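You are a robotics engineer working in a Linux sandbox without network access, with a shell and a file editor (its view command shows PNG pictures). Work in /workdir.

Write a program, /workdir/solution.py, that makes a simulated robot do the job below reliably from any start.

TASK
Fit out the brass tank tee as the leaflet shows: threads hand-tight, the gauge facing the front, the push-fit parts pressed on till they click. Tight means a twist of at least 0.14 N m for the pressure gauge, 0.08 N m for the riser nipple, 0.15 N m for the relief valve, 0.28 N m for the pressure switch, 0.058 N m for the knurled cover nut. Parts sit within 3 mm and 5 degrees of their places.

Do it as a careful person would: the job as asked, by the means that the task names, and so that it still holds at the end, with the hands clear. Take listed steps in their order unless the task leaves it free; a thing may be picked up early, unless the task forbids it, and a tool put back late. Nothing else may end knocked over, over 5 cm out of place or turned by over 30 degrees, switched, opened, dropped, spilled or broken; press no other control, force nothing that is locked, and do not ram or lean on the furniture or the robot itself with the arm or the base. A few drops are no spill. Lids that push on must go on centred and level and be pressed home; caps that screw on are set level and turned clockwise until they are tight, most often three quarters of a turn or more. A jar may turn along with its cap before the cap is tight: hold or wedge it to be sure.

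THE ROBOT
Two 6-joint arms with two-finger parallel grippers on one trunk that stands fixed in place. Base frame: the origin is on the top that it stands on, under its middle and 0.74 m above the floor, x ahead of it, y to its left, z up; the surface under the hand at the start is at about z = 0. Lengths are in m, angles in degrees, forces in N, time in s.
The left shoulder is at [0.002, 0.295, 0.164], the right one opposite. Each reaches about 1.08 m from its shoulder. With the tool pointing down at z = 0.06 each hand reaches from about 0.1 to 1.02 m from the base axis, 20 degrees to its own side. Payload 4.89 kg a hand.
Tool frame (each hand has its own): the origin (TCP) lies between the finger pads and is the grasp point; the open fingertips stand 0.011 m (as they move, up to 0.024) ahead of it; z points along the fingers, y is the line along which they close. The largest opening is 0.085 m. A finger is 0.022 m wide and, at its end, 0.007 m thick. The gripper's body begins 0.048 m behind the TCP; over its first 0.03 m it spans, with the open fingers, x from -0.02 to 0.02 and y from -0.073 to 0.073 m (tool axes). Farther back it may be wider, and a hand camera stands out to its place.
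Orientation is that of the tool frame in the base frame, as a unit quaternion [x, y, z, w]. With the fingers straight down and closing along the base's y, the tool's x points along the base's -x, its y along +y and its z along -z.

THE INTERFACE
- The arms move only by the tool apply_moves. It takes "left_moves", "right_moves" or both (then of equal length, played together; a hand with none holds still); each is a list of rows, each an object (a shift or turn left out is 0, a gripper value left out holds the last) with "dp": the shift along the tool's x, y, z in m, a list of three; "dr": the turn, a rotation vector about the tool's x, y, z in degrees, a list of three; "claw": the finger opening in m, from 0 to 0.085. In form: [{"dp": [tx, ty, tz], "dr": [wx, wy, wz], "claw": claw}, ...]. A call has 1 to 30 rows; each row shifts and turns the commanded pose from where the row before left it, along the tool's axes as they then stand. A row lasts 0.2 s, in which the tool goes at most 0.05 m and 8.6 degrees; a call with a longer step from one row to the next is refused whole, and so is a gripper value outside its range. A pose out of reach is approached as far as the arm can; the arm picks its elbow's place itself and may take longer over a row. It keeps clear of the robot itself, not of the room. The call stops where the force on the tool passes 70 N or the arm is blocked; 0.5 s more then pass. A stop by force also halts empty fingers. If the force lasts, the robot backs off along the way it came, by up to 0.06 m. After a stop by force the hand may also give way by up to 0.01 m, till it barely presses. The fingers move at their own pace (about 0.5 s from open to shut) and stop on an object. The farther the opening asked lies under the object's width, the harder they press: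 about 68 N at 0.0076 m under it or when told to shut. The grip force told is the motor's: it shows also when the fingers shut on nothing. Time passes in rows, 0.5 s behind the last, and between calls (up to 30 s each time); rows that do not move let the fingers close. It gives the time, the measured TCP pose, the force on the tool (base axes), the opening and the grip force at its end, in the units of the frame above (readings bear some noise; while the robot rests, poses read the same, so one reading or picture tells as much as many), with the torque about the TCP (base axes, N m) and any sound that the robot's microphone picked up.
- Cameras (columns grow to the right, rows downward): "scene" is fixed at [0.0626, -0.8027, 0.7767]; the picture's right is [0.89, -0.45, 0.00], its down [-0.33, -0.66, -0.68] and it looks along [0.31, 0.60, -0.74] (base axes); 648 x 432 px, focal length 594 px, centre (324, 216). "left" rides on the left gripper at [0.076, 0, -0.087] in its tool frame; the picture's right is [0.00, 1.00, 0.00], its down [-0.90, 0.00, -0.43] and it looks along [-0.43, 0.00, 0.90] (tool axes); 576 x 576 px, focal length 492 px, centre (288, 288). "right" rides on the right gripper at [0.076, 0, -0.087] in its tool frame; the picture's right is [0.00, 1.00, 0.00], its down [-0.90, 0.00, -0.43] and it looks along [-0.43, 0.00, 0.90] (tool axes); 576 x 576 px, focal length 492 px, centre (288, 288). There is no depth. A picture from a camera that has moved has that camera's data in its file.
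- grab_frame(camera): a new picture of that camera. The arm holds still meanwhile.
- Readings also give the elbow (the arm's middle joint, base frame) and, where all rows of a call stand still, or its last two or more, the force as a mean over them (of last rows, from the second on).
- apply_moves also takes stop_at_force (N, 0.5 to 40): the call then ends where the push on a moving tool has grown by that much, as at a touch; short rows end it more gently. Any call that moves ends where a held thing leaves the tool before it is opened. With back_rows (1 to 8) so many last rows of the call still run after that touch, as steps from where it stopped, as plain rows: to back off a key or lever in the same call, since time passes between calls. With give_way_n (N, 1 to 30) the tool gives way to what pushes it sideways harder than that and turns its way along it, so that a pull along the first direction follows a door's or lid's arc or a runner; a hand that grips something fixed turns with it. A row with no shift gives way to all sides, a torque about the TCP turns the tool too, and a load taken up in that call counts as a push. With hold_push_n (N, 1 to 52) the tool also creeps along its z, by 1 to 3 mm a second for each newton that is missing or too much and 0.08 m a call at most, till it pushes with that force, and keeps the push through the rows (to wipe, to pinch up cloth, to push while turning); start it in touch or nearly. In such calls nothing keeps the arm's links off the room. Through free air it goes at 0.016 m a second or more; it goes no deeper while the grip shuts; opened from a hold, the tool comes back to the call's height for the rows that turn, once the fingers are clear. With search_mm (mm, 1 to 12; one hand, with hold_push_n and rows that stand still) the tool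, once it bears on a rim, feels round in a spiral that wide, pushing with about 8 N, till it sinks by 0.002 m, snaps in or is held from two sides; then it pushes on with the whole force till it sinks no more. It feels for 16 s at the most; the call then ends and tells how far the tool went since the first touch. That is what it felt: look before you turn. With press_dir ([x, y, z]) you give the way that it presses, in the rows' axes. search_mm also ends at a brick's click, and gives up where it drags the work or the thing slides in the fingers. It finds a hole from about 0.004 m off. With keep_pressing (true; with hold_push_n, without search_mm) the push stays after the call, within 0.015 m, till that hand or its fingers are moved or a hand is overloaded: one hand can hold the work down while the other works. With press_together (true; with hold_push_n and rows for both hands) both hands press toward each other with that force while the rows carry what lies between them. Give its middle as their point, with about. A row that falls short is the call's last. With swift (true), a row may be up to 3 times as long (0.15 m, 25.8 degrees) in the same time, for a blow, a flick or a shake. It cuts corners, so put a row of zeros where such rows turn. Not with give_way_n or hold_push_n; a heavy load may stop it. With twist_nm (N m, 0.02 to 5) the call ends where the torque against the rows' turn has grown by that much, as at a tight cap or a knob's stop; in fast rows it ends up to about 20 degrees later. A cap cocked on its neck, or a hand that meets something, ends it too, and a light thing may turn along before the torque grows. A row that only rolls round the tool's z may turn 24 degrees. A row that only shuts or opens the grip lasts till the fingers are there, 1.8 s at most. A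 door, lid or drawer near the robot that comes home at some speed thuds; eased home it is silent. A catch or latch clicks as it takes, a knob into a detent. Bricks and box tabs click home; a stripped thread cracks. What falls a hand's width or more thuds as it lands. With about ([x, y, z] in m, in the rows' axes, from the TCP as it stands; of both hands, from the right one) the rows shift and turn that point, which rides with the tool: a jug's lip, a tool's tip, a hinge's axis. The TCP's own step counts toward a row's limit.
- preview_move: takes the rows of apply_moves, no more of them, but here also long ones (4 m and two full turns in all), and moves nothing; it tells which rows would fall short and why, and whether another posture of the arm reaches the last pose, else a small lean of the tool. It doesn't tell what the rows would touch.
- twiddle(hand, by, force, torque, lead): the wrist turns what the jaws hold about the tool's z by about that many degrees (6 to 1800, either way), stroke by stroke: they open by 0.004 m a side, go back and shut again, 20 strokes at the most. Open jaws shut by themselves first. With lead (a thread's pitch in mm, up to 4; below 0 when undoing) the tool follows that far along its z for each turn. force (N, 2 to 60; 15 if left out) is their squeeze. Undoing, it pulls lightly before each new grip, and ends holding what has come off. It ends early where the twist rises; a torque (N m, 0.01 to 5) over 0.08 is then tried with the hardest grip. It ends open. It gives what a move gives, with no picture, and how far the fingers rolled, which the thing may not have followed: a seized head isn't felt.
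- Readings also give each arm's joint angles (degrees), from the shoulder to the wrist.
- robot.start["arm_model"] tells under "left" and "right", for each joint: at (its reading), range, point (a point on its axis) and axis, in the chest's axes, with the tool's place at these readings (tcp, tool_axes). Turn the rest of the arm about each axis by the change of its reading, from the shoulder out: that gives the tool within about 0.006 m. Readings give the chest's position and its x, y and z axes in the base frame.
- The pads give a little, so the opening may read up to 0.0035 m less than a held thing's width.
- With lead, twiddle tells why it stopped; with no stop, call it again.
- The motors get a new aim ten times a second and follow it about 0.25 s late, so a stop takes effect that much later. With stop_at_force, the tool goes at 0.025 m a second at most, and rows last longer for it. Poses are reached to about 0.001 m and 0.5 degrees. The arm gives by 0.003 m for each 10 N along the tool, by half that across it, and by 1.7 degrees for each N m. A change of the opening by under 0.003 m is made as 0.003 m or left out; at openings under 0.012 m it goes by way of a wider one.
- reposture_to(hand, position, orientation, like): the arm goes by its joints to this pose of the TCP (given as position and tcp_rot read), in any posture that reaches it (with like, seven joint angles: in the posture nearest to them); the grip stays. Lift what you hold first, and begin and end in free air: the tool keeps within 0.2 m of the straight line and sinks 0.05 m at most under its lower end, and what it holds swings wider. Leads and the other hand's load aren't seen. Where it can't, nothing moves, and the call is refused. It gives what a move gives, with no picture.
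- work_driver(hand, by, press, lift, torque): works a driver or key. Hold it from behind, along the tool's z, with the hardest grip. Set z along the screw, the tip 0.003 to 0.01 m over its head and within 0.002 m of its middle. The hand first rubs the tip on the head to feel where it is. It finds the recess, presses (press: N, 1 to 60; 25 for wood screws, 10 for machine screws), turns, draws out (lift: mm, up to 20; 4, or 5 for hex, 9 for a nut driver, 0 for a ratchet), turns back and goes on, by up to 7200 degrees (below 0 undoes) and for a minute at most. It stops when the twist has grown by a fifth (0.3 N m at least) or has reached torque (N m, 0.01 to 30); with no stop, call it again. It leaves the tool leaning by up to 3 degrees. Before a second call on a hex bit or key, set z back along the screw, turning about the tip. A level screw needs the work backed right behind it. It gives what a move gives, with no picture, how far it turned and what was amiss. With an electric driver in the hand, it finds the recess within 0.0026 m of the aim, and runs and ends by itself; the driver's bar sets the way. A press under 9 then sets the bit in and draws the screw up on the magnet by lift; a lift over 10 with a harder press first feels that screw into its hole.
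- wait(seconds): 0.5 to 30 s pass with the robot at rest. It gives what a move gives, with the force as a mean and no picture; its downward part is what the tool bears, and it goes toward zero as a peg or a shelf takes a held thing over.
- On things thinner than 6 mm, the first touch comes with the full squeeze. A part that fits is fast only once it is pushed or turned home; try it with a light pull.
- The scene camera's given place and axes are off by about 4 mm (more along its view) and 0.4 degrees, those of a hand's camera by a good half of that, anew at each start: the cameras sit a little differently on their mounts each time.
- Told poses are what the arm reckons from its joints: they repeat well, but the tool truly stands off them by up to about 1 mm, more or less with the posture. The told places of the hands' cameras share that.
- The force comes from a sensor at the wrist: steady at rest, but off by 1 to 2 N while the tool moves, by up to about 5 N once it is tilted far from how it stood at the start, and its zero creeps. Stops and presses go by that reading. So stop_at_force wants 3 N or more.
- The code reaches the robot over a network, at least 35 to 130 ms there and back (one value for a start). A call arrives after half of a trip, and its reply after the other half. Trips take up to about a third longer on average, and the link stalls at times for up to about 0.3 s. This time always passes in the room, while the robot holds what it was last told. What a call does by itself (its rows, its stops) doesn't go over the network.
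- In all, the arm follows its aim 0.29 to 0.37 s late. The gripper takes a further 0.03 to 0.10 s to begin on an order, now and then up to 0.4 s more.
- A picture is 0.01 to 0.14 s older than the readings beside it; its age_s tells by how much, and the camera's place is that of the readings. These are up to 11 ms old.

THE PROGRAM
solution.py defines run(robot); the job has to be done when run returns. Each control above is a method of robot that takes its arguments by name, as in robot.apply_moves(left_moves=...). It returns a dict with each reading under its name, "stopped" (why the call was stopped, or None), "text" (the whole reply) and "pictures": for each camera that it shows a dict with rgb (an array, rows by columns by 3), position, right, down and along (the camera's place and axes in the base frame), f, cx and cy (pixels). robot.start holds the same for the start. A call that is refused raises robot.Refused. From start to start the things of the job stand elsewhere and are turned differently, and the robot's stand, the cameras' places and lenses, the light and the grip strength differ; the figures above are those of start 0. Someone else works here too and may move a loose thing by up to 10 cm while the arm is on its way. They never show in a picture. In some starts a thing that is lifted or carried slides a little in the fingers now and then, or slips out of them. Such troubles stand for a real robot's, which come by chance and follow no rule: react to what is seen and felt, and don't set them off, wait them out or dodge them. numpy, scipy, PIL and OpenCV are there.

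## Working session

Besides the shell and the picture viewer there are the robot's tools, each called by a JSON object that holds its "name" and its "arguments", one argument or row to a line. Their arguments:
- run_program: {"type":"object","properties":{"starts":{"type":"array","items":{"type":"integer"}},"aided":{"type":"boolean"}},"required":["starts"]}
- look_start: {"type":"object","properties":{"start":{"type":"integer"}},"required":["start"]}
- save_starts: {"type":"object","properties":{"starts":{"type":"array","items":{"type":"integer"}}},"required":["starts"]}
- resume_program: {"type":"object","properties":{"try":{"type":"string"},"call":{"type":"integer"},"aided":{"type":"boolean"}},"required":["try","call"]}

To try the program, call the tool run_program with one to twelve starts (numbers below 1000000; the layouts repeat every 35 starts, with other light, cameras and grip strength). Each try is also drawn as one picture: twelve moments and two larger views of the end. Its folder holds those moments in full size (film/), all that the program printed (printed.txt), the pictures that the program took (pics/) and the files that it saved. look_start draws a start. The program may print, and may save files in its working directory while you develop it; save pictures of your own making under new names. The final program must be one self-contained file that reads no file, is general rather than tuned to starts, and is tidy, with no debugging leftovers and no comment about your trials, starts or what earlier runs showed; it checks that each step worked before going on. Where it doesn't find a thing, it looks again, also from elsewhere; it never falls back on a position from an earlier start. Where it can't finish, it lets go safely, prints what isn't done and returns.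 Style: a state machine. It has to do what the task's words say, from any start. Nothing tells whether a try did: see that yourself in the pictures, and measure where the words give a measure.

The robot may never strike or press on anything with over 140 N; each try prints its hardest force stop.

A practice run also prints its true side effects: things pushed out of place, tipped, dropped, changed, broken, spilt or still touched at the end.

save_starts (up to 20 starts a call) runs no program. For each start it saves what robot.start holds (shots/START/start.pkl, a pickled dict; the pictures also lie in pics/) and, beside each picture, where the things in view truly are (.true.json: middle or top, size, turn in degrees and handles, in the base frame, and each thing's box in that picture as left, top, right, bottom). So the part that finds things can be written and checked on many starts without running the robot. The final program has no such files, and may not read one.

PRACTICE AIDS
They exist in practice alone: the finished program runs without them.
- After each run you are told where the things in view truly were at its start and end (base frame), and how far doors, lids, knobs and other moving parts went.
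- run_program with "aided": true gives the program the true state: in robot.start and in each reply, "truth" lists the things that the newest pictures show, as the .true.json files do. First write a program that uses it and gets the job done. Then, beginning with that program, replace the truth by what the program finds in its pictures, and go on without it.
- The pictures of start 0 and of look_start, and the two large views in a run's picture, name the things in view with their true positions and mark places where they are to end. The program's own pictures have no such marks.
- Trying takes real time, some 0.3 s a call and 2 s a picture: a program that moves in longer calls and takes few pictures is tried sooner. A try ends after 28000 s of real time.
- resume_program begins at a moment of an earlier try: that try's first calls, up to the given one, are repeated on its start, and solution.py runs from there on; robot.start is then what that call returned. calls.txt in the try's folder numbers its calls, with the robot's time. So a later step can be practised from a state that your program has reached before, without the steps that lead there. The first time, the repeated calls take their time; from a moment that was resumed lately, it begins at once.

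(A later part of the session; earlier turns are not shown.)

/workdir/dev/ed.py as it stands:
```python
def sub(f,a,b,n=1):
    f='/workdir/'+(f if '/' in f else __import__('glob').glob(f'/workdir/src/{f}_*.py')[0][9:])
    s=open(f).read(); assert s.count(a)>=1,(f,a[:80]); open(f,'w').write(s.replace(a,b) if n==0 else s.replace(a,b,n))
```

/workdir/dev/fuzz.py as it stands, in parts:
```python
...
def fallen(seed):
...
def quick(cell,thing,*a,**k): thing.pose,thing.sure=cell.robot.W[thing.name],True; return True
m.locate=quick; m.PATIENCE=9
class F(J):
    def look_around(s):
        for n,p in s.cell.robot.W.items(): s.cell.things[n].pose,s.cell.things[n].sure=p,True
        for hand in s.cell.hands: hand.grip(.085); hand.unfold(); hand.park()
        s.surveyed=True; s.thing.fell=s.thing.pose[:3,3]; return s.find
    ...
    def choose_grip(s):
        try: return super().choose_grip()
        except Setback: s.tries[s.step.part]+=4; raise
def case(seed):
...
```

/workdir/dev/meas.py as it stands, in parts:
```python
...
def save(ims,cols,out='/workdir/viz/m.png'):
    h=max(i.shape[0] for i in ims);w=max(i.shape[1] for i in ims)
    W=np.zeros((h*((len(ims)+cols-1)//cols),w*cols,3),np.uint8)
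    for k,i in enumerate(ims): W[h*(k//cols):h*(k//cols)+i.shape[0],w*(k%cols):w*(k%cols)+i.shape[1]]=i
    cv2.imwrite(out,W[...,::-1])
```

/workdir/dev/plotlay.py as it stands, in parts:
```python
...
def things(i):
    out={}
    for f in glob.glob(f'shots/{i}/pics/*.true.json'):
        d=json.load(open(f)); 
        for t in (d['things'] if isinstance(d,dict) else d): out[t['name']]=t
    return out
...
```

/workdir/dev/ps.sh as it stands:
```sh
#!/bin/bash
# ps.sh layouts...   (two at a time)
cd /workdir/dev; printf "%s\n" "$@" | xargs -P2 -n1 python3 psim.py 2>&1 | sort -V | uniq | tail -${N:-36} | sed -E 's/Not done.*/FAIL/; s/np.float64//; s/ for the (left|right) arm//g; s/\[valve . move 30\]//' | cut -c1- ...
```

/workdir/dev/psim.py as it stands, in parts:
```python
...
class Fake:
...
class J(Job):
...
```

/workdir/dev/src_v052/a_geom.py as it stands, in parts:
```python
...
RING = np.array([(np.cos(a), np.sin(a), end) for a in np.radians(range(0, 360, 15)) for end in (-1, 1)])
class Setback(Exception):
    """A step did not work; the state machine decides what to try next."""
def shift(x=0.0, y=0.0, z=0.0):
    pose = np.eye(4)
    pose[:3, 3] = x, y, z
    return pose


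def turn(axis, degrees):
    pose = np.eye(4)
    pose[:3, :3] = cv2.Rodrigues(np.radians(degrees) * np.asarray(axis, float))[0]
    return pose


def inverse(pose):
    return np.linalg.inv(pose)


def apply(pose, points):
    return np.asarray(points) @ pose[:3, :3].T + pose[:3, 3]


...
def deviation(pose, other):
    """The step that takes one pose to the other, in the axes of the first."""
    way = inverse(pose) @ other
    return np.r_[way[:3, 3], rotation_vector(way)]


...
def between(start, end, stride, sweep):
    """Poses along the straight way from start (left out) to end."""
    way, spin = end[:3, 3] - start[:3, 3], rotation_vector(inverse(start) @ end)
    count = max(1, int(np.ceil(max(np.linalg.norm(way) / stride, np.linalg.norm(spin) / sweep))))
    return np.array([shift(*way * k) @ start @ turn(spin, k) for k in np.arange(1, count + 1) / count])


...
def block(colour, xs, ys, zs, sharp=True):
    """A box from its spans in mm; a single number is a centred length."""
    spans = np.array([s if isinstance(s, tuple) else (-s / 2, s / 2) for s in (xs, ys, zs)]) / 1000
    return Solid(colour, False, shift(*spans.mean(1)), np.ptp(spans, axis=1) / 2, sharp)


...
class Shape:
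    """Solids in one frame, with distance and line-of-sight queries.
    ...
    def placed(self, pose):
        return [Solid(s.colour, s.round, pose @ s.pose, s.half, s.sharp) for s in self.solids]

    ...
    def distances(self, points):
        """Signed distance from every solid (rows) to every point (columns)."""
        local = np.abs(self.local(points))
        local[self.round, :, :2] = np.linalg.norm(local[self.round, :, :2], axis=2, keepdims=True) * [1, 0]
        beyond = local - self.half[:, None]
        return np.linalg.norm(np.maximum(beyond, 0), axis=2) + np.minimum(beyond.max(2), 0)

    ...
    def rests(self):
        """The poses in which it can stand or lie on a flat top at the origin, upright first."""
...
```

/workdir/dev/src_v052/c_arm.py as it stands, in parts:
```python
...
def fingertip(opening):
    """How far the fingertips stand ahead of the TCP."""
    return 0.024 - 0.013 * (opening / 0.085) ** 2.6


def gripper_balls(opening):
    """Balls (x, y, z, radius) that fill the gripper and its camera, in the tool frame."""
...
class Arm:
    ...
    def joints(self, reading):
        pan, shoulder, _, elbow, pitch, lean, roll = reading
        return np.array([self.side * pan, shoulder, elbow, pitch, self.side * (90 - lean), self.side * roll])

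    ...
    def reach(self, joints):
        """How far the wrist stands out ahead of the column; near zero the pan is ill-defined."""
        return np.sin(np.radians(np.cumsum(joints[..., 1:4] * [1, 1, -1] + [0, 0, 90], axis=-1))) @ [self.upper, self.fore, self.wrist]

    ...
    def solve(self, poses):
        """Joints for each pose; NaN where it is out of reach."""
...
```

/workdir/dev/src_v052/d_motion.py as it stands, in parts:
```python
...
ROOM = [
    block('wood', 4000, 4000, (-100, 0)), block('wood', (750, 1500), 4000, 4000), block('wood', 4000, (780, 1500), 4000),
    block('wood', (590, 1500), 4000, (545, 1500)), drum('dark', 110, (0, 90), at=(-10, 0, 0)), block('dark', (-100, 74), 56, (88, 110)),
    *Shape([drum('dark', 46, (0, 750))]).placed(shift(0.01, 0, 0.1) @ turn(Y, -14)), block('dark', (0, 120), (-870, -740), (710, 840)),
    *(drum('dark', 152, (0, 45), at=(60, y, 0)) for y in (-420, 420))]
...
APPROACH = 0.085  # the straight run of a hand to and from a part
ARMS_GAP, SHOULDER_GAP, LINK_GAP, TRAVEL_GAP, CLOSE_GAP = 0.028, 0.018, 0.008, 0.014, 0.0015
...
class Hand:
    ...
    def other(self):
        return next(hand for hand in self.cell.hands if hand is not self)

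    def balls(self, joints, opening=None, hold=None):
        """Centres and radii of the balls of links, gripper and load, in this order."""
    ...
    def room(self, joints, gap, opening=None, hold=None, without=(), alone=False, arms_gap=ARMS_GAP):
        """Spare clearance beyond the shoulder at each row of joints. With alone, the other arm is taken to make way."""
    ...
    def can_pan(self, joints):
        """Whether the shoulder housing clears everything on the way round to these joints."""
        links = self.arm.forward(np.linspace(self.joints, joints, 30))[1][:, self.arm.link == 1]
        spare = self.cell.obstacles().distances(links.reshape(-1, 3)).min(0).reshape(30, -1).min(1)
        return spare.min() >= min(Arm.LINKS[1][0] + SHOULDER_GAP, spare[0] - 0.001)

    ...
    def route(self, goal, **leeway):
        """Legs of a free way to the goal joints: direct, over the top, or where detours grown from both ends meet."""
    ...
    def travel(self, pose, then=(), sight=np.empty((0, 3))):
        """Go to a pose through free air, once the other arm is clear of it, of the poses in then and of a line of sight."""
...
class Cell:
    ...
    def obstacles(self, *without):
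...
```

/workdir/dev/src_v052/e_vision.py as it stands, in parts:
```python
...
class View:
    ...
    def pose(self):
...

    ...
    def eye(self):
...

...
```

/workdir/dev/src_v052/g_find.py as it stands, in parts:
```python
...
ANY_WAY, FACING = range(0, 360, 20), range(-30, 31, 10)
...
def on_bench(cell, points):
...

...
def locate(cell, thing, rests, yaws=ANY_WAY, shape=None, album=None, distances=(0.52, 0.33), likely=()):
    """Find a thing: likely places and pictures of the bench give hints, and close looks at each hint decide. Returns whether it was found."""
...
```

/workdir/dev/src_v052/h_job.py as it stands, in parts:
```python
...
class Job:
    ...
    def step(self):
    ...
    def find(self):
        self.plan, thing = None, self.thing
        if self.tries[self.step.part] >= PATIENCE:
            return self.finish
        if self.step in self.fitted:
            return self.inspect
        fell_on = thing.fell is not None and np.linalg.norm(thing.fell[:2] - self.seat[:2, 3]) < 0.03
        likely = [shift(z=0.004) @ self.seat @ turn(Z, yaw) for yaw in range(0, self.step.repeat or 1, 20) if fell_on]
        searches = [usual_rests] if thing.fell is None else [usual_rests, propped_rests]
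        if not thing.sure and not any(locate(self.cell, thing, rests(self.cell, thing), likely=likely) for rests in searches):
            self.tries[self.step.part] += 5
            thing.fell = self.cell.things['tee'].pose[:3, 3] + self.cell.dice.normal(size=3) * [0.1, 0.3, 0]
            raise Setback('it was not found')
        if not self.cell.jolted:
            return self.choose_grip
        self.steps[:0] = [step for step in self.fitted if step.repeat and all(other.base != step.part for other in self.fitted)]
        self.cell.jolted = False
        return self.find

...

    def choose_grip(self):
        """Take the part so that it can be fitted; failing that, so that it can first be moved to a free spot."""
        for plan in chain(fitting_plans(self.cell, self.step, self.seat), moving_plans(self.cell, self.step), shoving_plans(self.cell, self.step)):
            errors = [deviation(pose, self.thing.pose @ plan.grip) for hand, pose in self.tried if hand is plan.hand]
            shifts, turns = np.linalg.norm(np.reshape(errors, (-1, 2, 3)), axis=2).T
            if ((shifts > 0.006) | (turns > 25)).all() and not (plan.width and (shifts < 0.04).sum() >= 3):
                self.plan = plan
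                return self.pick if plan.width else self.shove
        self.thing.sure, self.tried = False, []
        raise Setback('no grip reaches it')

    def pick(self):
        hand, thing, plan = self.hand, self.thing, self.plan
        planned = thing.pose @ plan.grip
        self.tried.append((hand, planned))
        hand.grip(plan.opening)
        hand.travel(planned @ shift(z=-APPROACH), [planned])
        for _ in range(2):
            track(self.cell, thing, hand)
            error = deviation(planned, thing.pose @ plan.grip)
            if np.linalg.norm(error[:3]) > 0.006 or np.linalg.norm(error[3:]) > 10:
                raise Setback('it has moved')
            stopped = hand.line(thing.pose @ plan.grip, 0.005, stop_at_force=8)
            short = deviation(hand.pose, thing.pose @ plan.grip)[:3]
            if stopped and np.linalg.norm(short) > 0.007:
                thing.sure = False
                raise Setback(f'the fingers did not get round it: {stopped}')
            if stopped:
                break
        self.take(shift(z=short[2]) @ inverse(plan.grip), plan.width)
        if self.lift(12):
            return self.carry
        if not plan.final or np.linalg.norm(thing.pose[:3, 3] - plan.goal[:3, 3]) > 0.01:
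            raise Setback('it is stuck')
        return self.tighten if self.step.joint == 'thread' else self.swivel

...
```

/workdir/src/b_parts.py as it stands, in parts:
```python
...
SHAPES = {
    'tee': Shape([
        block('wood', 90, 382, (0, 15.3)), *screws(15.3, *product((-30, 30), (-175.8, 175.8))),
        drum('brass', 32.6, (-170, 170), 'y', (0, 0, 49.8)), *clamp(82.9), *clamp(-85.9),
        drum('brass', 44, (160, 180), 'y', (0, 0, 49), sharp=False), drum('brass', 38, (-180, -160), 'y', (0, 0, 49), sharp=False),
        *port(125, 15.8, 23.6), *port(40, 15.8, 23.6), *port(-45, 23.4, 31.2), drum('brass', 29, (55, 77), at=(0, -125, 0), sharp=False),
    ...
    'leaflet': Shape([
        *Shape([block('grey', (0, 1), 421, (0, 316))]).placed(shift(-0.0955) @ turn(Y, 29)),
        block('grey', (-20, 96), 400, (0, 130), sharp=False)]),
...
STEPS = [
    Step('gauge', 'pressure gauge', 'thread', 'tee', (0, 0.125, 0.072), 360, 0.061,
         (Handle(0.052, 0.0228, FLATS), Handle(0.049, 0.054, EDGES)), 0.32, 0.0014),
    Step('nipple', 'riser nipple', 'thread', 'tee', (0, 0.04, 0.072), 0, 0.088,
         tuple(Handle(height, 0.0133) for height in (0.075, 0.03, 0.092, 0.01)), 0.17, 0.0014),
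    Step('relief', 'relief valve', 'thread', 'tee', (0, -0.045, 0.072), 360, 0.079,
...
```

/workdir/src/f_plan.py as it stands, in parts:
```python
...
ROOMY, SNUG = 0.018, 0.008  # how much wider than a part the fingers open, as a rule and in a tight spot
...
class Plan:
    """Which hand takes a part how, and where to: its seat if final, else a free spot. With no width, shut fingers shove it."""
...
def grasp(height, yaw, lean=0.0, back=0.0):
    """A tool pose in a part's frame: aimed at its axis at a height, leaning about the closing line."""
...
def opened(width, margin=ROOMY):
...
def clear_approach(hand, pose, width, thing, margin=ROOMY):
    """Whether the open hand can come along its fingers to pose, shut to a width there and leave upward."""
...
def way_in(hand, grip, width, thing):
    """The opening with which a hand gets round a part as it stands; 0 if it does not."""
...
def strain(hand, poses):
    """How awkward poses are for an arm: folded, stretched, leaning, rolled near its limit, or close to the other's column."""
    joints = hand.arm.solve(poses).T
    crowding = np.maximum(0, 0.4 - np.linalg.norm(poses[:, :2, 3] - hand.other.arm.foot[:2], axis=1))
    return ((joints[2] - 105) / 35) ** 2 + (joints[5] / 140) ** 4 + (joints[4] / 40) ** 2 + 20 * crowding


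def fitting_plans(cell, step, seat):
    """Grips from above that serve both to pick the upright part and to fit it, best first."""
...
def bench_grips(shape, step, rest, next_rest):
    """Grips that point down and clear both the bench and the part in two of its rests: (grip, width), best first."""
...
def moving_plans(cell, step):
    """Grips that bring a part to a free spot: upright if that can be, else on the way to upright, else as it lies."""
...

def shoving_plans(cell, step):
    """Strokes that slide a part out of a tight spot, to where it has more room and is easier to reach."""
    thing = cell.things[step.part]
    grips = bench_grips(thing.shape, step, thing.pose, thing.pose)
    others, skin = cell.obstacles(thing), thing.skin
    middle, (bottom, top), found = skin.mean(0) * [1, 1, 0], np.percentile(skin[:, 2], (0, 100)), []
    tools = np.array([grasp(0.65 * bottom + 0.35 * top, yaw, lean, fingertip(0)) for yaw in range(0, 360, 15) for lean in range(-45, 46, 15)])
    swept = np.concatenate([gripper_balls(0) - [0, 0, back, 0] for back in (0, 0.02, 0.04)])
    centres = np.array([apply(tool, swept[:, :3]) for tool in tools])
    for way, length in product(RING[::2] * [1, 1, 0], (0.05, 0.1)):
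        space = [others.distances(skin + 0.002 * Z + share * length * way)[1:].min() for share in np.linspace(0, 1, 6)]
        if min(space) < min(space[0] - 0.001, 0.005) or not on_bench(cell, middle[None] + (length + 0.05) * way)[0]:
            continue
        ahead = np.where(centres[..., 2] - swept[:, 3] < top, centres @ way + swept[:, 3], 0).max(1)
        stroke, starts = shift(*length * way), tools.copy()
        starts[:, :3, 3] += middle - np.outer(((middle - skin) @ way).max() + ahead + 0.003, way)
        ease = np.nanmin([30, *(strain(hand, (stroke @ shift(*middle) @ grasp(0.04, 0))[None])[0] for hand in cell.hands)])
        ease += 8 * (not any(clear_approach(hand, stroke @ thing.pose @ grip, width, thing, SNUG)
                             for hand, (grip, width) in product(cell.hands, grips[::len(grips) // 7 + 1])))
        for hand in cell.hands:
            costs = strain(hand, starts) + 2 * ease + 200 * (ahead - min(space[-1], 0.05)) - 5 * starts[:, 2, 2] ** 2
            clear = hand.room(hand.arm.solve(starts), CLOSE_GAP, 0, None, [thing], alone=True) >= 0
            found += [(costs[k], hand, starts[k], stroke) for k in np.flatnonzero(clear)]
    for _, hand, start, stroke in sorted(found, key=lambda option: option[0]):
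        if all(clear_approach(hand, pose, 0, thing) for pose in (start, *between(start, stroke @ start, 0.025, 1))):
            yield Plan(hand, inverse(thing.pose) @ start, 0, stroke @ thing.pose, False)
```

View /workdir/viz/m.png

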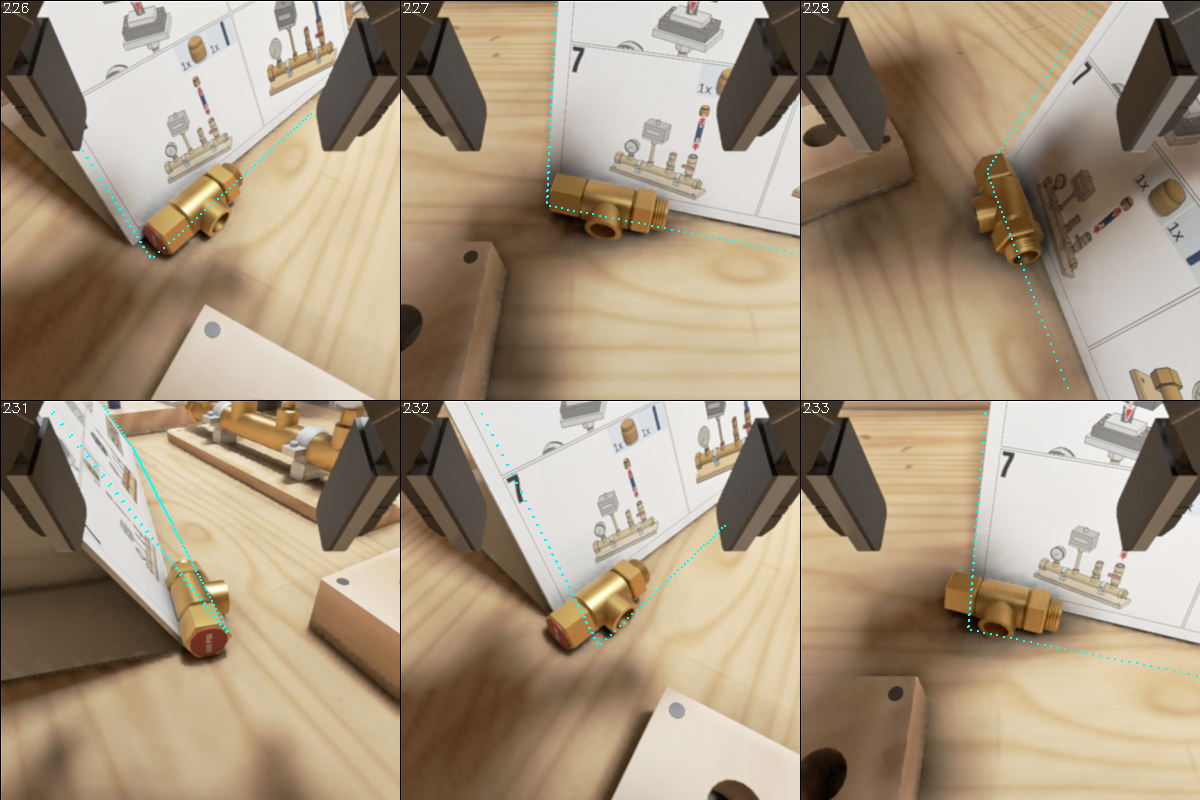

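```bash
cd /workdir/dev; cat > p54.py <<'E'
from ed import sub
import re
s=open('/workdir/src/f_plan.py').read(); i=s.index('def shoving_plans')
s=s[:i]+'''def shove_starts(cell, skin, way):
    """A random choice of poses for the shut fingers close behind a part, from which to push it one way, and their costs."""
    middle, (bottom, top) = skin.mean(0) * [1, 1, 0], np.percentile(skin[:, 2], (0, 100))
    across = np.cross(Z, way) * np.ptp(skin @ np.cross(Z, way))
    swept = np.concatenate([gripper_balls(0) - [0, 0, back, 0] for back in (0, 0.02, 0.04)])
    starts, costs = [], []
    for yaw, lean, cant, up, aside in cell.dice.uniform((0, -45, -25, 0.2, -0.35), (360, 45, 25, 0.65, 0.35), (240, 5)):
        tool = grasp(bottom + up * (top - bottom), yaw, lean) @ turn(X, cant) @ shift(z=-fingertip(0))
        centres = apply(tool, swept[:, :3])
        ahead = (centres @ way + swept[:, 3])[centres[:, 2] - swept[:, 3] < top].max()
        if ahead < 0.02:
            starts.append(shift(*middle + aside * across - (((middle - skin) @ way).max() + ahead + 0.003) * way) @ tool)
            costs.append(200 * ahead + 20 * abs(aside) + 4 * up - 5 * tool[2, 2] ** 2)
    return np.array(starts), np.array(costs)


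def shoving_plans(cell, step):
    """Strokes that slide a part out of a tight spot, to where it has more room and is easier to reach."""
    thing, found = cell.things[step.part], []
    others, skin, grips = cell.obstacles(thing), thing.skin, bench_grips(thing.shape, step, thing.pose, thing.pose)
    for way in RING[::2] * [1, 1, 0]:
        strokes = []
        for length in (0.05, 0.1, 0.18):
            space = [others.distances(skin + 0.002 * Z + share * way)[1:].min() for share in np.linspace(0, length, 10)]
            stroke, end = shift(*length * way), skin.mean(0) * [1, 1, 0] + length * way
            if min(space) >= min(space[0] - 0.001, 0.005) and on_bench(cell, end[None] + 0.05 * way)[0]:
                unease = np.nanmin([30, *(strain(hand, shift(*end)[None] @ grasp(0.04, 0))[0] for hand in cell.hands)])
                unease += 8 * (not any(clear_approach(hand, stroke @ thing.pose @ grip, width, thing, SNUG)
                                       for hand, (grip, width) in product(cell.hands, grips[::len(grips) // 7 + 1])))
                strokes.append((2 * unease + 20 * length - 200 * min(space[-1], 0.05), stroke))
        if strokes:
            starts, costs = shove_starts(cell, skin, way)
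            for hand in cell.hands:
                clear = np.flatnonzero(hand.room(hand.arm.solve(starts), CLOSE_GAP, 0, None, [thing], alone=True) >= 0)
                totals = costs + strain(hand, starts)
                found += [(totals[k] + cost, hand, starts[k], stroke) for k in clear for cost, stroke in strokes]
    for _, hand, start, stroke in sorted(found, key=itemgetter(0)):
        if all(clear_approach(hand, pose, 0, thing) for pose in (start, *between(start, stroke @ start, 0.025, 1))):
            yield Plan(hand, inverse(thing.pose) @ start, 0, stroke @ thing.pose, False)
'''
open('/workdir/src/f_plan.py','w').write(s)
sub('b','''*Shape([block('grey', (0, 1), 421, (0, 316))]).placed(shift(-0.0955) @ turn(Y, 29)),''',
'''*Shape([block('grey', (0, 1), 421, (0, 316)), block('grey', (1, 8), 415, (6, 312), sharp=False)]).placed(shift(-0.0955) @ turn(Y, 29)),''')
sub('h','''        if not self.cell.jolted:
            return self.choose_grip
''','''        leaflet = self.cell.things['leaflet']
        if thing.fell is not None and leaflet.shape.distances(apply(inverse(leaflet.pose), thing.skin)).min() < 0.03:
            locate(self.cell, leaflet, leaflet.shape.rests[:1], FACING, distances=())  # the part may have knocked it
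        if not self.cell.jolted:
            return self.choose_grip
''')
E
python3 p54.py; (python3 fuzz.py 14 68 41 59 > /tmp/a.txt & python3 fuzz.py 113 17 83 109 > /tmp/b.txt; wait); cat /tmp/a.txt /tmp/b.txt | cut -c1-230
```

```text
14 ok nut [ 0.06 -0.12  0.01] up[-0.6 -0.8  0. ] cpu10 n3 [r shove [0.  -0.1]] [r move 18] [r move 30]
68 ok nut [ 0.06 -0.13  0.01] up[-0.3 -0.7 -0.6] cpu21 n4 [r shove [0.   0.05]] [r shove [0.05 0.17]] [r move 18] [r move 30]
41 ok nut [0.06 0.02 0.01] up[-0.6 -0.8  0. ] cpu15 n3 [r shove [0.   0.18]] [l move 3] [l move 30]
59 ok nut [-0.06  0.06  0.01] up[-0.6 -0.8  0. ] cpu17 n4 [l shove [0.   0.05]] [l shove [0.  0.1]] [l move 0] [l move 30]
113 ok nut [-0.06 -0.24  0.01] up[-0.6 -0.8  0. ] cpu8 n3 [r shove [-0.05  0.  ]] [r move 32] [r move 30]
17 FAIL cap [ 0.06 -0.05  0.02] up[0. 0. 1.] cpu290 n9 [r shove [0.   0.05]] [l shove [0.   -0.05]] [r shove [0.01 0.05]] [r shove [0.   -0.05]] [l shove [0.  0.1]]
83 FAIL relief [0.06 0.18 0.02] up[-0.8 -0.6 -0. ] cpu10 n10 /choose_grip: no grip reaches it
109 FAIL nipple [0.13 0.18 0.01] up[-0.4  0.9  0. ] cpu7 n10 /choose_grip: no grip reaches it
```

```bash
cd /workdir/dev; cat > top.py <<'E'
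import sys; S0=sys.argv[1:]; sys.argv=sys.argv[:1]; exec(open('fuzz.py').read())
ims=[]
for seed in S0:
    i,W,k=fallen(int(seed)); im=np.full((420,420,3),255,np.uint8); c=apply(W[k],SHAPES[k].middle)
    def px(p): return np.c_[210-(p[:,1]-c[1])*700,210-(p[:,0]-c[0])*700].astype(np.int32)
    for n,solids in [('room',ROOM[4:])]+[(n,SHAPES[n].placed(p)) for n,p in W.items()]:
        for s in solids: cv2.polylines(im,[cv2.convexHull(px(Shape([s]).corners))],True,(255,0,0) if n==k else (0,0,0))
    cv2.putText(im,f'{seed} {k} {c.round(2)}',(4,14),0,.45,(0,0,255)); ims.append(im)
save(ims,3)
E
python3 top.py 17 83 109
```

```text
(no output)
```

View /workdir/viz/m.png

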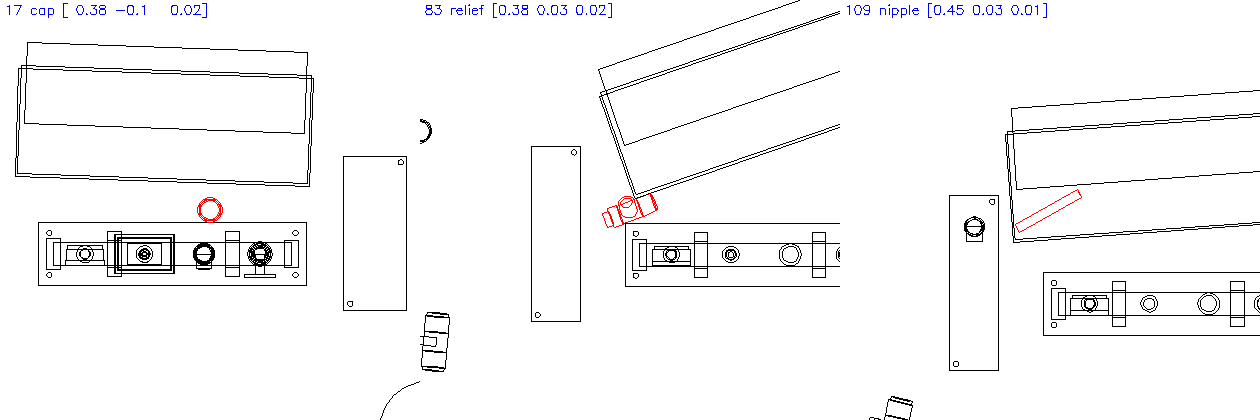

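```bash
cd /workdir/dev; cat > t4.py <<'E'
import sys; S0=sys.argv[1:]; sys.argv=sys.argv[:1]; exec(open('fuzz.py').read())
i,W,k=fallen(17); r=Fake(i,dict(W)); r.job=job=F(r); job.now='look_around'; job.steps=[s for s in STEPS if s.part==k]; job.look_around()
cell,t=job.cell,job.thing; p0=t.pose.copy(); step=job.step
for rest in (np.eye(4),turn(Z,0)@t.shape.rests[1],turn(Z,90)@t.shape.rests[1]):
  print('axis',rest[:3,2].round(1))
  for y in np.arange(-.2,.23,.04):
    t.pose=shift(p0[0,3]+.002,W['tee'][1,3]+y)@shift(*-apply(rest,t.shape.middle)[:2])@rest; G=bench_grips(t.shape,step,t.pose,t.pose)
    ok=[(h.name[0],n,(t.pose@g)[:3,2].round(1).tolist(),(t.pose@g)[:2,0].round(1).tolist()) for n,(g,w) in enumerate(G) for h in cell.hands if h.room(h.arm.solve(t.pose@g),CLOSE_GAP,opened(w,SNUG),None,[t],alone=True)[0]>=0 and way_in(h,g,w,t)]
    print(f'{y:.2f}',len(G),len(ok),ok[:2],flush=True)
E
python3 t4.py | cut -c1-150
```

```text
axis [0. 0. 1.]
-0.20 648 68 [('r', 0, [0.0, 0.0, -1.0], [-1.0, 0.0]), ('r', 5, [0.0, 0.0, -1.0], [0.2, -1.0])]
-0.16 648 2 [('r', 307, [-0.3, 0.0, -0.9], [-0.9, 0.0]), ('r', 309, [-0.3, -0.1, -0.9], [-0.9, -0.3])]
-0.12 648 0 []
-0.08 648 1 [('r', 337, [-0.3, 0.1, -0.9], [-0.9, 0.3])]
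-0.04 648 0 []
0.00 648 0 []
0.04 648 0 []
0.08 648 0 []
0.12 648 0 []
0.16 648 6 [('l', 144, [0.0, 0.0, -1.0], [1.0, -0.0]), ('l', 156, [0.0, 0.0, -1.0], [-0.9, 0.3])]
0.20 648 99 [('l', 0, [0.0, 0.0, -1.0], [-1.0, 0.0]), ('l', 4, [0.0, 0.0, -1.0], [-0.2, -1.0])]
axis [-0.  0. -1.]
-0.20 648 68 [('r', 1, [-0.0, -0.0, -1.0], [0.9, -0.3]), ('r', 2, [-0.0, -0.0, -1.0], [0.8, -0.6])]
-0.16 648 2 [('r', 322, [-0.3, -0.1, -0.9], [-0.9, -0.3]), ('r', 324, [-0.3, 0.0, -0.9], [-0.9, 0.0])]
-0.12 648 0 []
-0.08 648 1 [('r', 326, [-0.3, 0.1, -0.9], [-0.9, 0.3])]
-0.04 648 0 []
0.00 648 0 []
0.04 648 0 []
0.08 648 0 []
0.12 648 0 []
0.16 648 6 [('l', 126, [0.0, -0.0, -1.0], [1.0, -0.0]), ('l', 146, [-0.0, 0.0, -1.0], [-0.9, 0.3])]
0.20 648 99 [('l', 0, [0.0, -0.0, -1.0], [1.0, -0.0]), ('l', 5, [-0.0, -0.0, -1.0], [-0.2, -1.0])]
axis [-0. -0. -1.]
-0.20 648 72 [('r', 6, [0.0, -0.0, -1.0], [0.9, -0.5]), ('r', 7, [0.0, -0.0, -1.0], [0.6, -0.8])]
-0.16 648 2 [('r', 88, [-0.3, -0.1, -0.9], [-0.9, -0.2]), ('r', 340, [-0.3, -0.1, -0.9], [-0.9, -0.2])]
-0.12 648 0 []
-0.08 648 1 [('r', 330, [-0.3, 0.1, -0.9], [-0.9, 0.2])]
-0.04 648 0 []
0.00 648 0 []
0.04 648 0 []
0.08 648 0 []
0.12 648 1 [('l', 133, [0.0, -0.0, -1.0], [0.9, 0.5])]
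0.16 648 7 [('l', 4, [0.0, -0.0, -1.0], [1.0, 0.2]), ('l', 5, [0.0, -0.0, -1.0], [1.0, -0.2])]
0.20 648 122 [('l', 1, [0.0, -0.0, -1.0], [0.3, 0.9]), ('l', 2, [0.0, -0.0, -1.0], [0.6, 0.8])]
```

```bash
cd /workdir/dev; cat > p55.py <<'E'
from ed import sub
sub('f',"(0.05, 0.1, 0.18)","(0.05, 0.1, 0.15)")
sub('f',"""                strokes.append(""","""                unease += 4 * sum(np.linalg.norm((end - spot)[:2]) < 0.04 for spot in cell.bad_spots)
                strokes.append(""")
sub('h',"""        thing.pose, thing.fell = self.plan.goal, self.plan.goal[:3, 3]
""","""        self.cell.bad_spots.append(thing.skin.mean(0))
        thing.pose, thing.fell = self.plan.goal, self.plan.goal[:3, 3]
""")
sub('d',"# where a part could not be set down","# where a part could not be set down or taken up")
E
python3 p55.py; (timeout 560 python3 fuzz.py 17 14 68 41 59 > /tmp/a.txt & timeout 560 python3 fuzz.py 125:330:9 > /tmp/b.txt; wait); cat /tmp/a.txt /tmp/b.txt | cut -c1-200
```

```text
17 ok cap [ 0.06 -0.05  0.02] up[0. 0. 1.] cpu135 n4 [r shove [0.   0.05]] [l shove [0.  0.1]]
14 ok nut [ 0.06 -0.12  0.01] up[-0.6 -0.8  0. ] cpu13 n3 [r shove [0.  -0.1]] [r move 18] [r move 30]
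68 ok nut [ 0.06 -0.13  0.01] up[-0.3 -0.7 -0.6] cpu26 n4 [r shove [0.   0.05]] [r shove [0.04 0.14]] [r move 18] [r move 30]
41 ok nut [0.06 0.02 0.01] up[-0.6 -0.8  0. ] cpu27 n4 [r shove [0.   0.05]] [l shove [0.   0.15]] [l move 0] [l move 30]
59 ok nut [-0.06  0.06  0.01] up[-0.6 -0.8  0. ] cpu14 n3 [l shove [0.   0.15]] [l move 0] [l move 40]
125 ok cap [-0.18 -0.12  0.02] up[-0.1 -1.   0. ] cpu6 n2 [l move 10] [l move 30]
134 ok cap [-0.06 -0.09  0.02] up[-0.8 -0.3 -0.6] cpu6 n3 [r move 37] [r move 39] [r move 50]
143 ok cap [0.09 0.19 0.02] up[-0.8 -0.3 -0.6] cpu2 n2 [l move 39] [l move 30]
152 ok cap [-0.1   0.09  0.02] up[-0.8 -0.3 -0.6] cpu7 n4 [l move 4] [l move 6] [r move 39] [l move 40]
161 ok cap [0.2  0.16 0.02] up[0. 0. 1.] cpu1 n0 
170 ok cap [ 0.14 -0.1   0.02] up[-0.  0. -1.] cpu14 n2 [l move 40] [r move 30]
179 ok cap [-0.04 -0.21  0.02] up[-0.8 -0.3 -0.6] cpu16 n4 [r shove [-0.1   0.03]] [r shove [0.   0.05]] [l move 50] [r move 30]
188 ok cap [0.08 0.44 0.02] up[-0.1 -1.   0. ] cpu2 n1 [l move 40]
197 ok cap [0.1  0.18 0.02] up[-0.  0. -1.] cpu3 n2 [l move 40]
206 ok cap [-0.06 -0.05  0.02] up[-0.8 -0.3 -0.6] cpu11 n3 [r move 60] [r move 36] [r move 40]
215 FAIL cap [-0.07 -0.09  0.02] up[-0.8 -0.3 -0.6] cpu20 n9 [l move 44] /pick: no free way for the left arm /choose_grip: no grip reaches it
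224 FAIL cap [-0.06 -0.09  0.02] up[-0.  0. -1.] cpu59 n9 [l move 50] /pick: no free way for the left arm [l move 40] /choose_grip: no grip reaches it
233 ok cap [-0.15  0.25  0.02] up[0. 0. 1.] cpu2 n0 
242 ok cap [0.07 0.23 0.02] up[-0.1 -1.   0. ] cpu15 n3 [l shove [0.05 -0.01]] [r move 0] [l move 30]
251 ok cap [0.03 0.22 0.02] up[0. 0. 1.] cpu2 n0 
260 ok cap [ 0.07 -0.07  0.02] up[-0.1 -1.   0. ] cpu6 n2 [r move 52] [r move 30]
269 ok cap [0.06 0.08 0.02] up[-0.8 -0.3 -0.6] cpu13 n3 [l shove [0.05 -0.09]] [l move 39] [l move 30]
278 ok cap [ 0.06 -0.17  0.02] up[-0.  0. -1.] cpu6 n3 [r move 10] [r move 40] [r move 30]
287 ok cap [ 0.06 -0.13  0.02] up[0. 0. 1.] cpu2 n0 
296 ok cap [-0.15  0.02  0.02] up[0. 0. 1.] cpu2 n0 
305 ok cap [-0.11  0.04  0.02] up[-0.1 -1.   0. ] cpu4 n2 [l move 0] [l move 40]
314 ok cap [ 0.07 -0.05  0.02] up[-0.8 -0.3 -0.6] cpu5 n2 [r move 39] [r move 30]
323 ok cap [0.14 0.39 0.02] up[-0.  0. -1.] cpu16 n2 [l move 40] [r move 30]
```

```bash
cd /workdir/dev; python3 top.py 215 224; cat > t5.py <<'E'
import sys; S0=sys.argv[1:]; sys.argv=sys.argv[:1]; exec(open('fuzz.py').read())
i,W,k=fallen(int(S0[0])); r=Fake(i,dict(W)); r.job=job=F(r); job.now='look_around'; job.steps=[s for s in STEPS if s.part==k]; job.look_around()
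cell,t,step=job.cell,job.thing,job.step
for name,g in (('move',moving_plans),('shove',shoving_plans)):
  for p in islice(g(cell,step),5):
    h=p.hand; a=t.pose@p.grip; J=h.arm.solve(a@shift(z=-APPROACH))[0]; t0=time.time()
    print(name,h.name,a[:3,2].round(2),J.round(),'room',h.room(J,TRAVEL_GAP,alone=True).round(3),h.room(J,TRAVEL_GAP).round(3),h.route(J,alone=True) is not None,round(time.time()-t0))
print([h.joints.round() for h in cell.hands])
E
python3 t5.py 215; python3 t5.py 224
```

```text
move left [ 0.67 -0.17 -0.72] [-87.  37.  94. 147.  41. -10.] room [0.022] [-0.059] True 0
move left [ 0.67 -0.17 -0.72] [-86.  37.  93. 146.  41.  -9.] room [0.016] [-0.066] True 0
move left [ 0.69 -0.32 -0.65] [-87.  37. 102. 169.  42.  -1.] room [0.014] [-0.042] True 0
move left [ 0.67 -0.17 -0.72] [-87.  37.  94. 147.  41. -10.] room [0.022] [-0.059] True 0
move left [ 0.67 -0.17 -0.72] [-86.  37.  93. 146.  41.  -9.] room [0.016] [-0.066] True 0
[array([ 35., -20., 105.,  85.,  -0.,  -0.]), array([-35., -20., 105.,  85.,   0.,   0.])]
move left [ 0.72 -0.27 -0.64] [-87.  39. 100. 165.  45. -56.] room [0.006] [-0.03] True 0
move left [ 0.6  -0.23 -0.77] [-84.  35.  98. 154.  35. 123.] room [0.002] [-0.077] True 2
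move left [ 0.6  -0.23 -0.77] [-84.  35.  98. 154.  35. -57.] room [0.002] [-0.051] True 5
move left [ 0.72 -0.27 -0.64] [-88.  39. 100. 164.  45. 123.] room [0.008] [-0.058] True 3
move left [ 0.72 -0.27 -0.64] [-88.  39. 100. 164.  45. -57.] room [0.008] [-0.023] True 1
[array([ 35., -20., 105.,  85.,  -0.,  -0.]), array([-35., -20., 105.,  85.,   0.,   0.])]
```

View /workdir/viz/m.png

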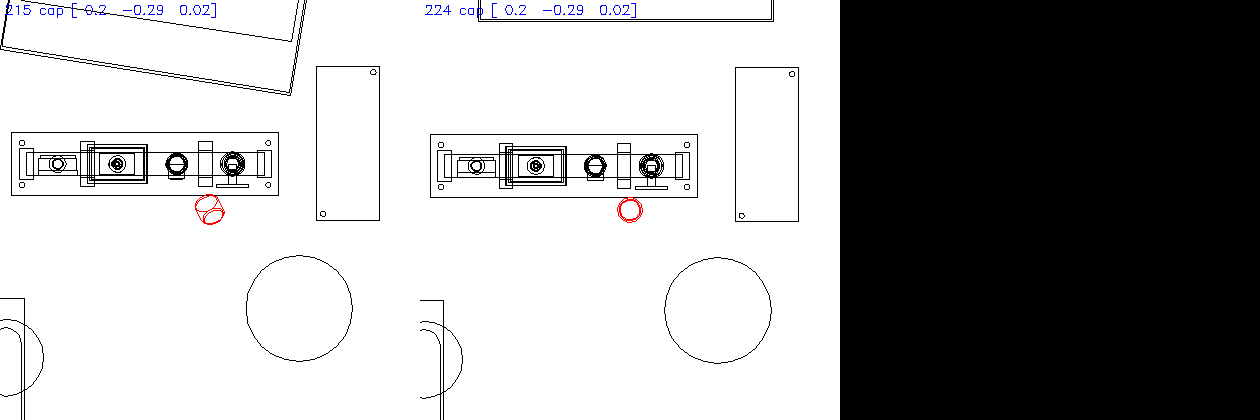

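```bash
cd /workdir/dev; cat > t6.py <<'E'
import sys; S0=sys.argv[1:]; sys.argv=sys.argv[:1]; exec(open('fuzz.py').read())
i,W,k=fallen(int(S0[0])); r=Fake(i,dict(W)); r.job=job=F(r); job.now='look_around'; job.steps=[s for s in STEPS if s.part==k]; job.look_around()
cell,t,step=job.cell,job.thing,job.step
p=next(moving_plans(cell,step)); h,o=p.hand,p.hand.other; a=t.pose@p.grip; J=h.arm.solve(np.array([a@shift(z=-APPROACH),a])); c,rad=h.balls(J); c=c.reshape(-1,3); rad=np.tile(rad,2)
P=o.parking; C,own=o.balls(P); d=(np.linalg.norm(C[:,:,None]-c,axis=3)-rad).min(2)-own; best={}
for q,row in zip(P,d):
    s=row[4:].min(); 
    if s>best.get(q[0],(-9,))[0]: best[q[0]]=(round(s,3),q[1:3].tolist(),int(np.r_[o.arm.link,[8]*99][4+row[4:].argmin()]),o.can_pan(q))
for k in sorted(best): print(k,best[k])
try: h.travel(a@shift(z=-APPROACH),[a])
except Setback as e: print(e,o.joints.round(),h.room(J,-1,arms_gap=.014),h.room(J,-1,alone=True))
E
python3 t6.py 215; python3 t6.py 224
```

```text
-150.0 (np.float64(0.087), [8.0, 27.0], 1, np.False_)
-125.0 (np.float64(0.076), [-20.0, 105.0], 1, np.False_)
-95.0 (np.float64(0.056), [-20.0, 55.0], 1, np.False_)
-70.0 (np.float64(0.028), [-20.0, 105.0], 1, np.False_)
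-50.0 (np.float64(-0.009), [8.0, 27.0], 1, np.False_)
-35.0 (np.float64(-0.039), [8.0, 27.0], 1, np.True_)
-20.0 (np.float64(-0.069), [-20.0, 105.0], 1, np.True_)
-5.0 (np.float64(-0.093), [-20.0, 105.0], 1, np.True_)
15.0 (np.float64(-0.068), [-20.0, 105.0], 1, np.True_)
35.0 (np.float64(-0.024), [-20.0, 105.0], 1, np.True_)
no free way for the left arm [ 35. -20.  55.  35.   0.  -0.] [-0.0371 -0.0381] [0.0224 0.0144]
-150.0 (np.float64(0.08), [8.0, 27.0], 1, np.False_)
-125.0 (np.float64(0.071), [-20.0, 105.0], 1, np.False_)
-95.0 (np.float64(0.054), [-20.0, 105.0], 1, np.False_)
-70.0 (np.float64(0.035), [-20.0, 105.0], 1, np.False_)
-50.0 (np.float64(0.007), [8.0, 27.0], 1, np.False_)
-35.0 (np.float64(-0.019), [-20.0, 105.0], 1, np.True_)
-20.0 (np.float64(-0.049), [-20.0, 105.0], 1, np.True_)
-5.0 (np.float64(-0.072), [-20.0, 105.0], 1, np.True_)
15.0 (np.float64(-0.065), [8.0, 27.0], 1, np.True_)
35.0 (np.float64(-0.027), [8.0, 27.0], 1, np.True_)
no free way for the left arm [ 35. -20.  55.  35.   0.   0.] [-0.0359 -0.0408] [0.0062 0.0016]
```

```bash
cd /workdir/dev; cat > p56.py <<'E'
from ed import sub
s=open('/workdir/src/h_job.py').read(); i=s.index('    def choose_grip'); j=s.index('    def pick(')
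s=s[:i]+'''    def choose_grip(self):
        """Take the part to fit it, or else to move it to a free spot. Shove it where no grip serves, and after every third that failed."""
        cell, step, skin = self.cell, self.step, self.thing.skin
        grips, shoves = chain(fitting_plans(cell, step, self.seat), moving_plans(cell, step)), shoving_plans(cell, step)
        failures = sum(np.linalg.norm(skin - pose[:3, 3], axis=1).min() < 0.03 for _, pose in self.tried)
        for plan in chain(shoves, grips) if failures % 4 == 3 else chain(grips, shoves):
            errors = [deviation(pose, self.thing.pose @ plan.grip) for hand, pose in self.tried if hand is plan.hand]
            if all(np.linalg.norm(error[:3]) > 0.013 or np.linalg.norm(error[3:]) > 25 for error in errors):
                self.plan = plan
                return self.pick if plan.width else self.shove
        self.thing.sure, self.tried = False, []
        raise Setback('no grip reaches it')

'''+s[j:]
open('/workdir/src/h_job.py','w').write(s)
sub('f',"crowding = np.maximum(0, 0.4 - np.linalg.norm(poses[:, :2, 3] - hand.other.arm.foot[:2], axis=1))",
"crowding = np.maximum(0, 0.4 - np.linalg.norm(poses[:, :2, 3] - 0.2 * poses[:, :2, 2] - hand.other.arm.foot[:2], axis=1))")
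E
python3 p56.py; sed -i 's/m.PATIENCE=9/m.PATIENCE=16/; s/s.tries\[s.step.part\]+=4; raise/s.tries[s.step.part]+=6; raise/' fuzz.py; (timeout 560 python3 fuzz.py 215 > /tmp/a.txt & timeout 560 python3 fuzz.py 224 > /tmp/b.txt; wait); cat /tmp/a.txt /tmp/b.txt | cut -c1-300
```

```text
215 FAIL cap [-0.07 -0.09  0.02] up[-0.8 -0.3 -0.6] cpu38 n17 [l move 44] /pick: no free way for the left arm [l shove [-0.01 -0.05]] /shove: no free way for the left arm [r shove [0.   -0.05]] /choose_grip: no grip reaches it
224 FAIL cap [-0.06 -0.09  0.02] up[-0.  0. -1.] cpu144 n22 [l move 50] /pick: no free way for the left arm [l move 40] [l shove [-0.01 -0.05]] /shove: no free way for the left arm /choose_grip: no grip reaches it [l shove [0.   -0.05]] [l shove [-0.03 -0.04]]
```

```bash
cd /workdir/dev; timeout 570 ./ps.sh $(seq 0 34) | awk 'NF>3 || /FAIL/' | cut -c1-200
```

```text
AttributeError: 'int' object has no attribute 'support'
Traceback (most recent call last):
  File "/workdir/dev/psim.py", line 86, in run
  File "/workdir/dev/psim.py", line 95, in play
  File "/workdir/dev/psim.py", line 105, in <module>
  File "/workdir/src/h_job.py", line 293, in check
    for a in ARGS: print(a,play(*world(a)),flush=True)
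```

```bash
cd /workdir/dev; (timeout 560 python3 fuzz.py 400:520:2 > /tmp/a.txt 2>&1 & timeout 560 python3 fuzz.py 401:520:2 > /tmp/b.txt 2>&1; wait); cat /tmp/a.txt /tmp/b.txt | wc -l; cat /tmp/a.txt /tmp/b.txt | grep -v " ok " | cut -c1-260; cat /tmp/a.txt /tmp/b.txt | grep "gap(\|/" | grep " ok " | cut -c1-200
```

```text
105
408 FAIL switch [-0.16 -0.23  0.02] up[ 0.9  0.  -0.4] cpu9 n21 /choose_grip: no grip reaches it
428 FAIL nut [-0.09 -0.24  0.01] up[-0.3 -0.7 -0.6] cpu25 n22 [r shove [-0.01 -0.05]] /choose_grip: no grip reaches it
506 FAIL relief [0.06 0.21 0.01] up[-0.4  0.9 -0. ] cpu11 n21 /choose_grip: no grip reaches it
403 ok pipe [ 0.12 -0.28  0.05] up[-0.4 -0.9  0. ] cpu100 n3 gap(np.float64(-0.0012), 'set_down', 'pipe') [r move 30] [r move 40]
421 ok pipe [ 0.04 -0.27  0.05] up[-0.4 -0.9  0. ] cpu3 n1 gap(np.float64(-0.0011), 'set_down', 'pipe') [r move 40]
455 ok nut [ 0.03 -0.2   0.01] up[ 0.  0. -1.] cpu8 n3 gap(np.float64(-0.0011), 'set_down', 'nut') [r move 0] [r move 30]
```

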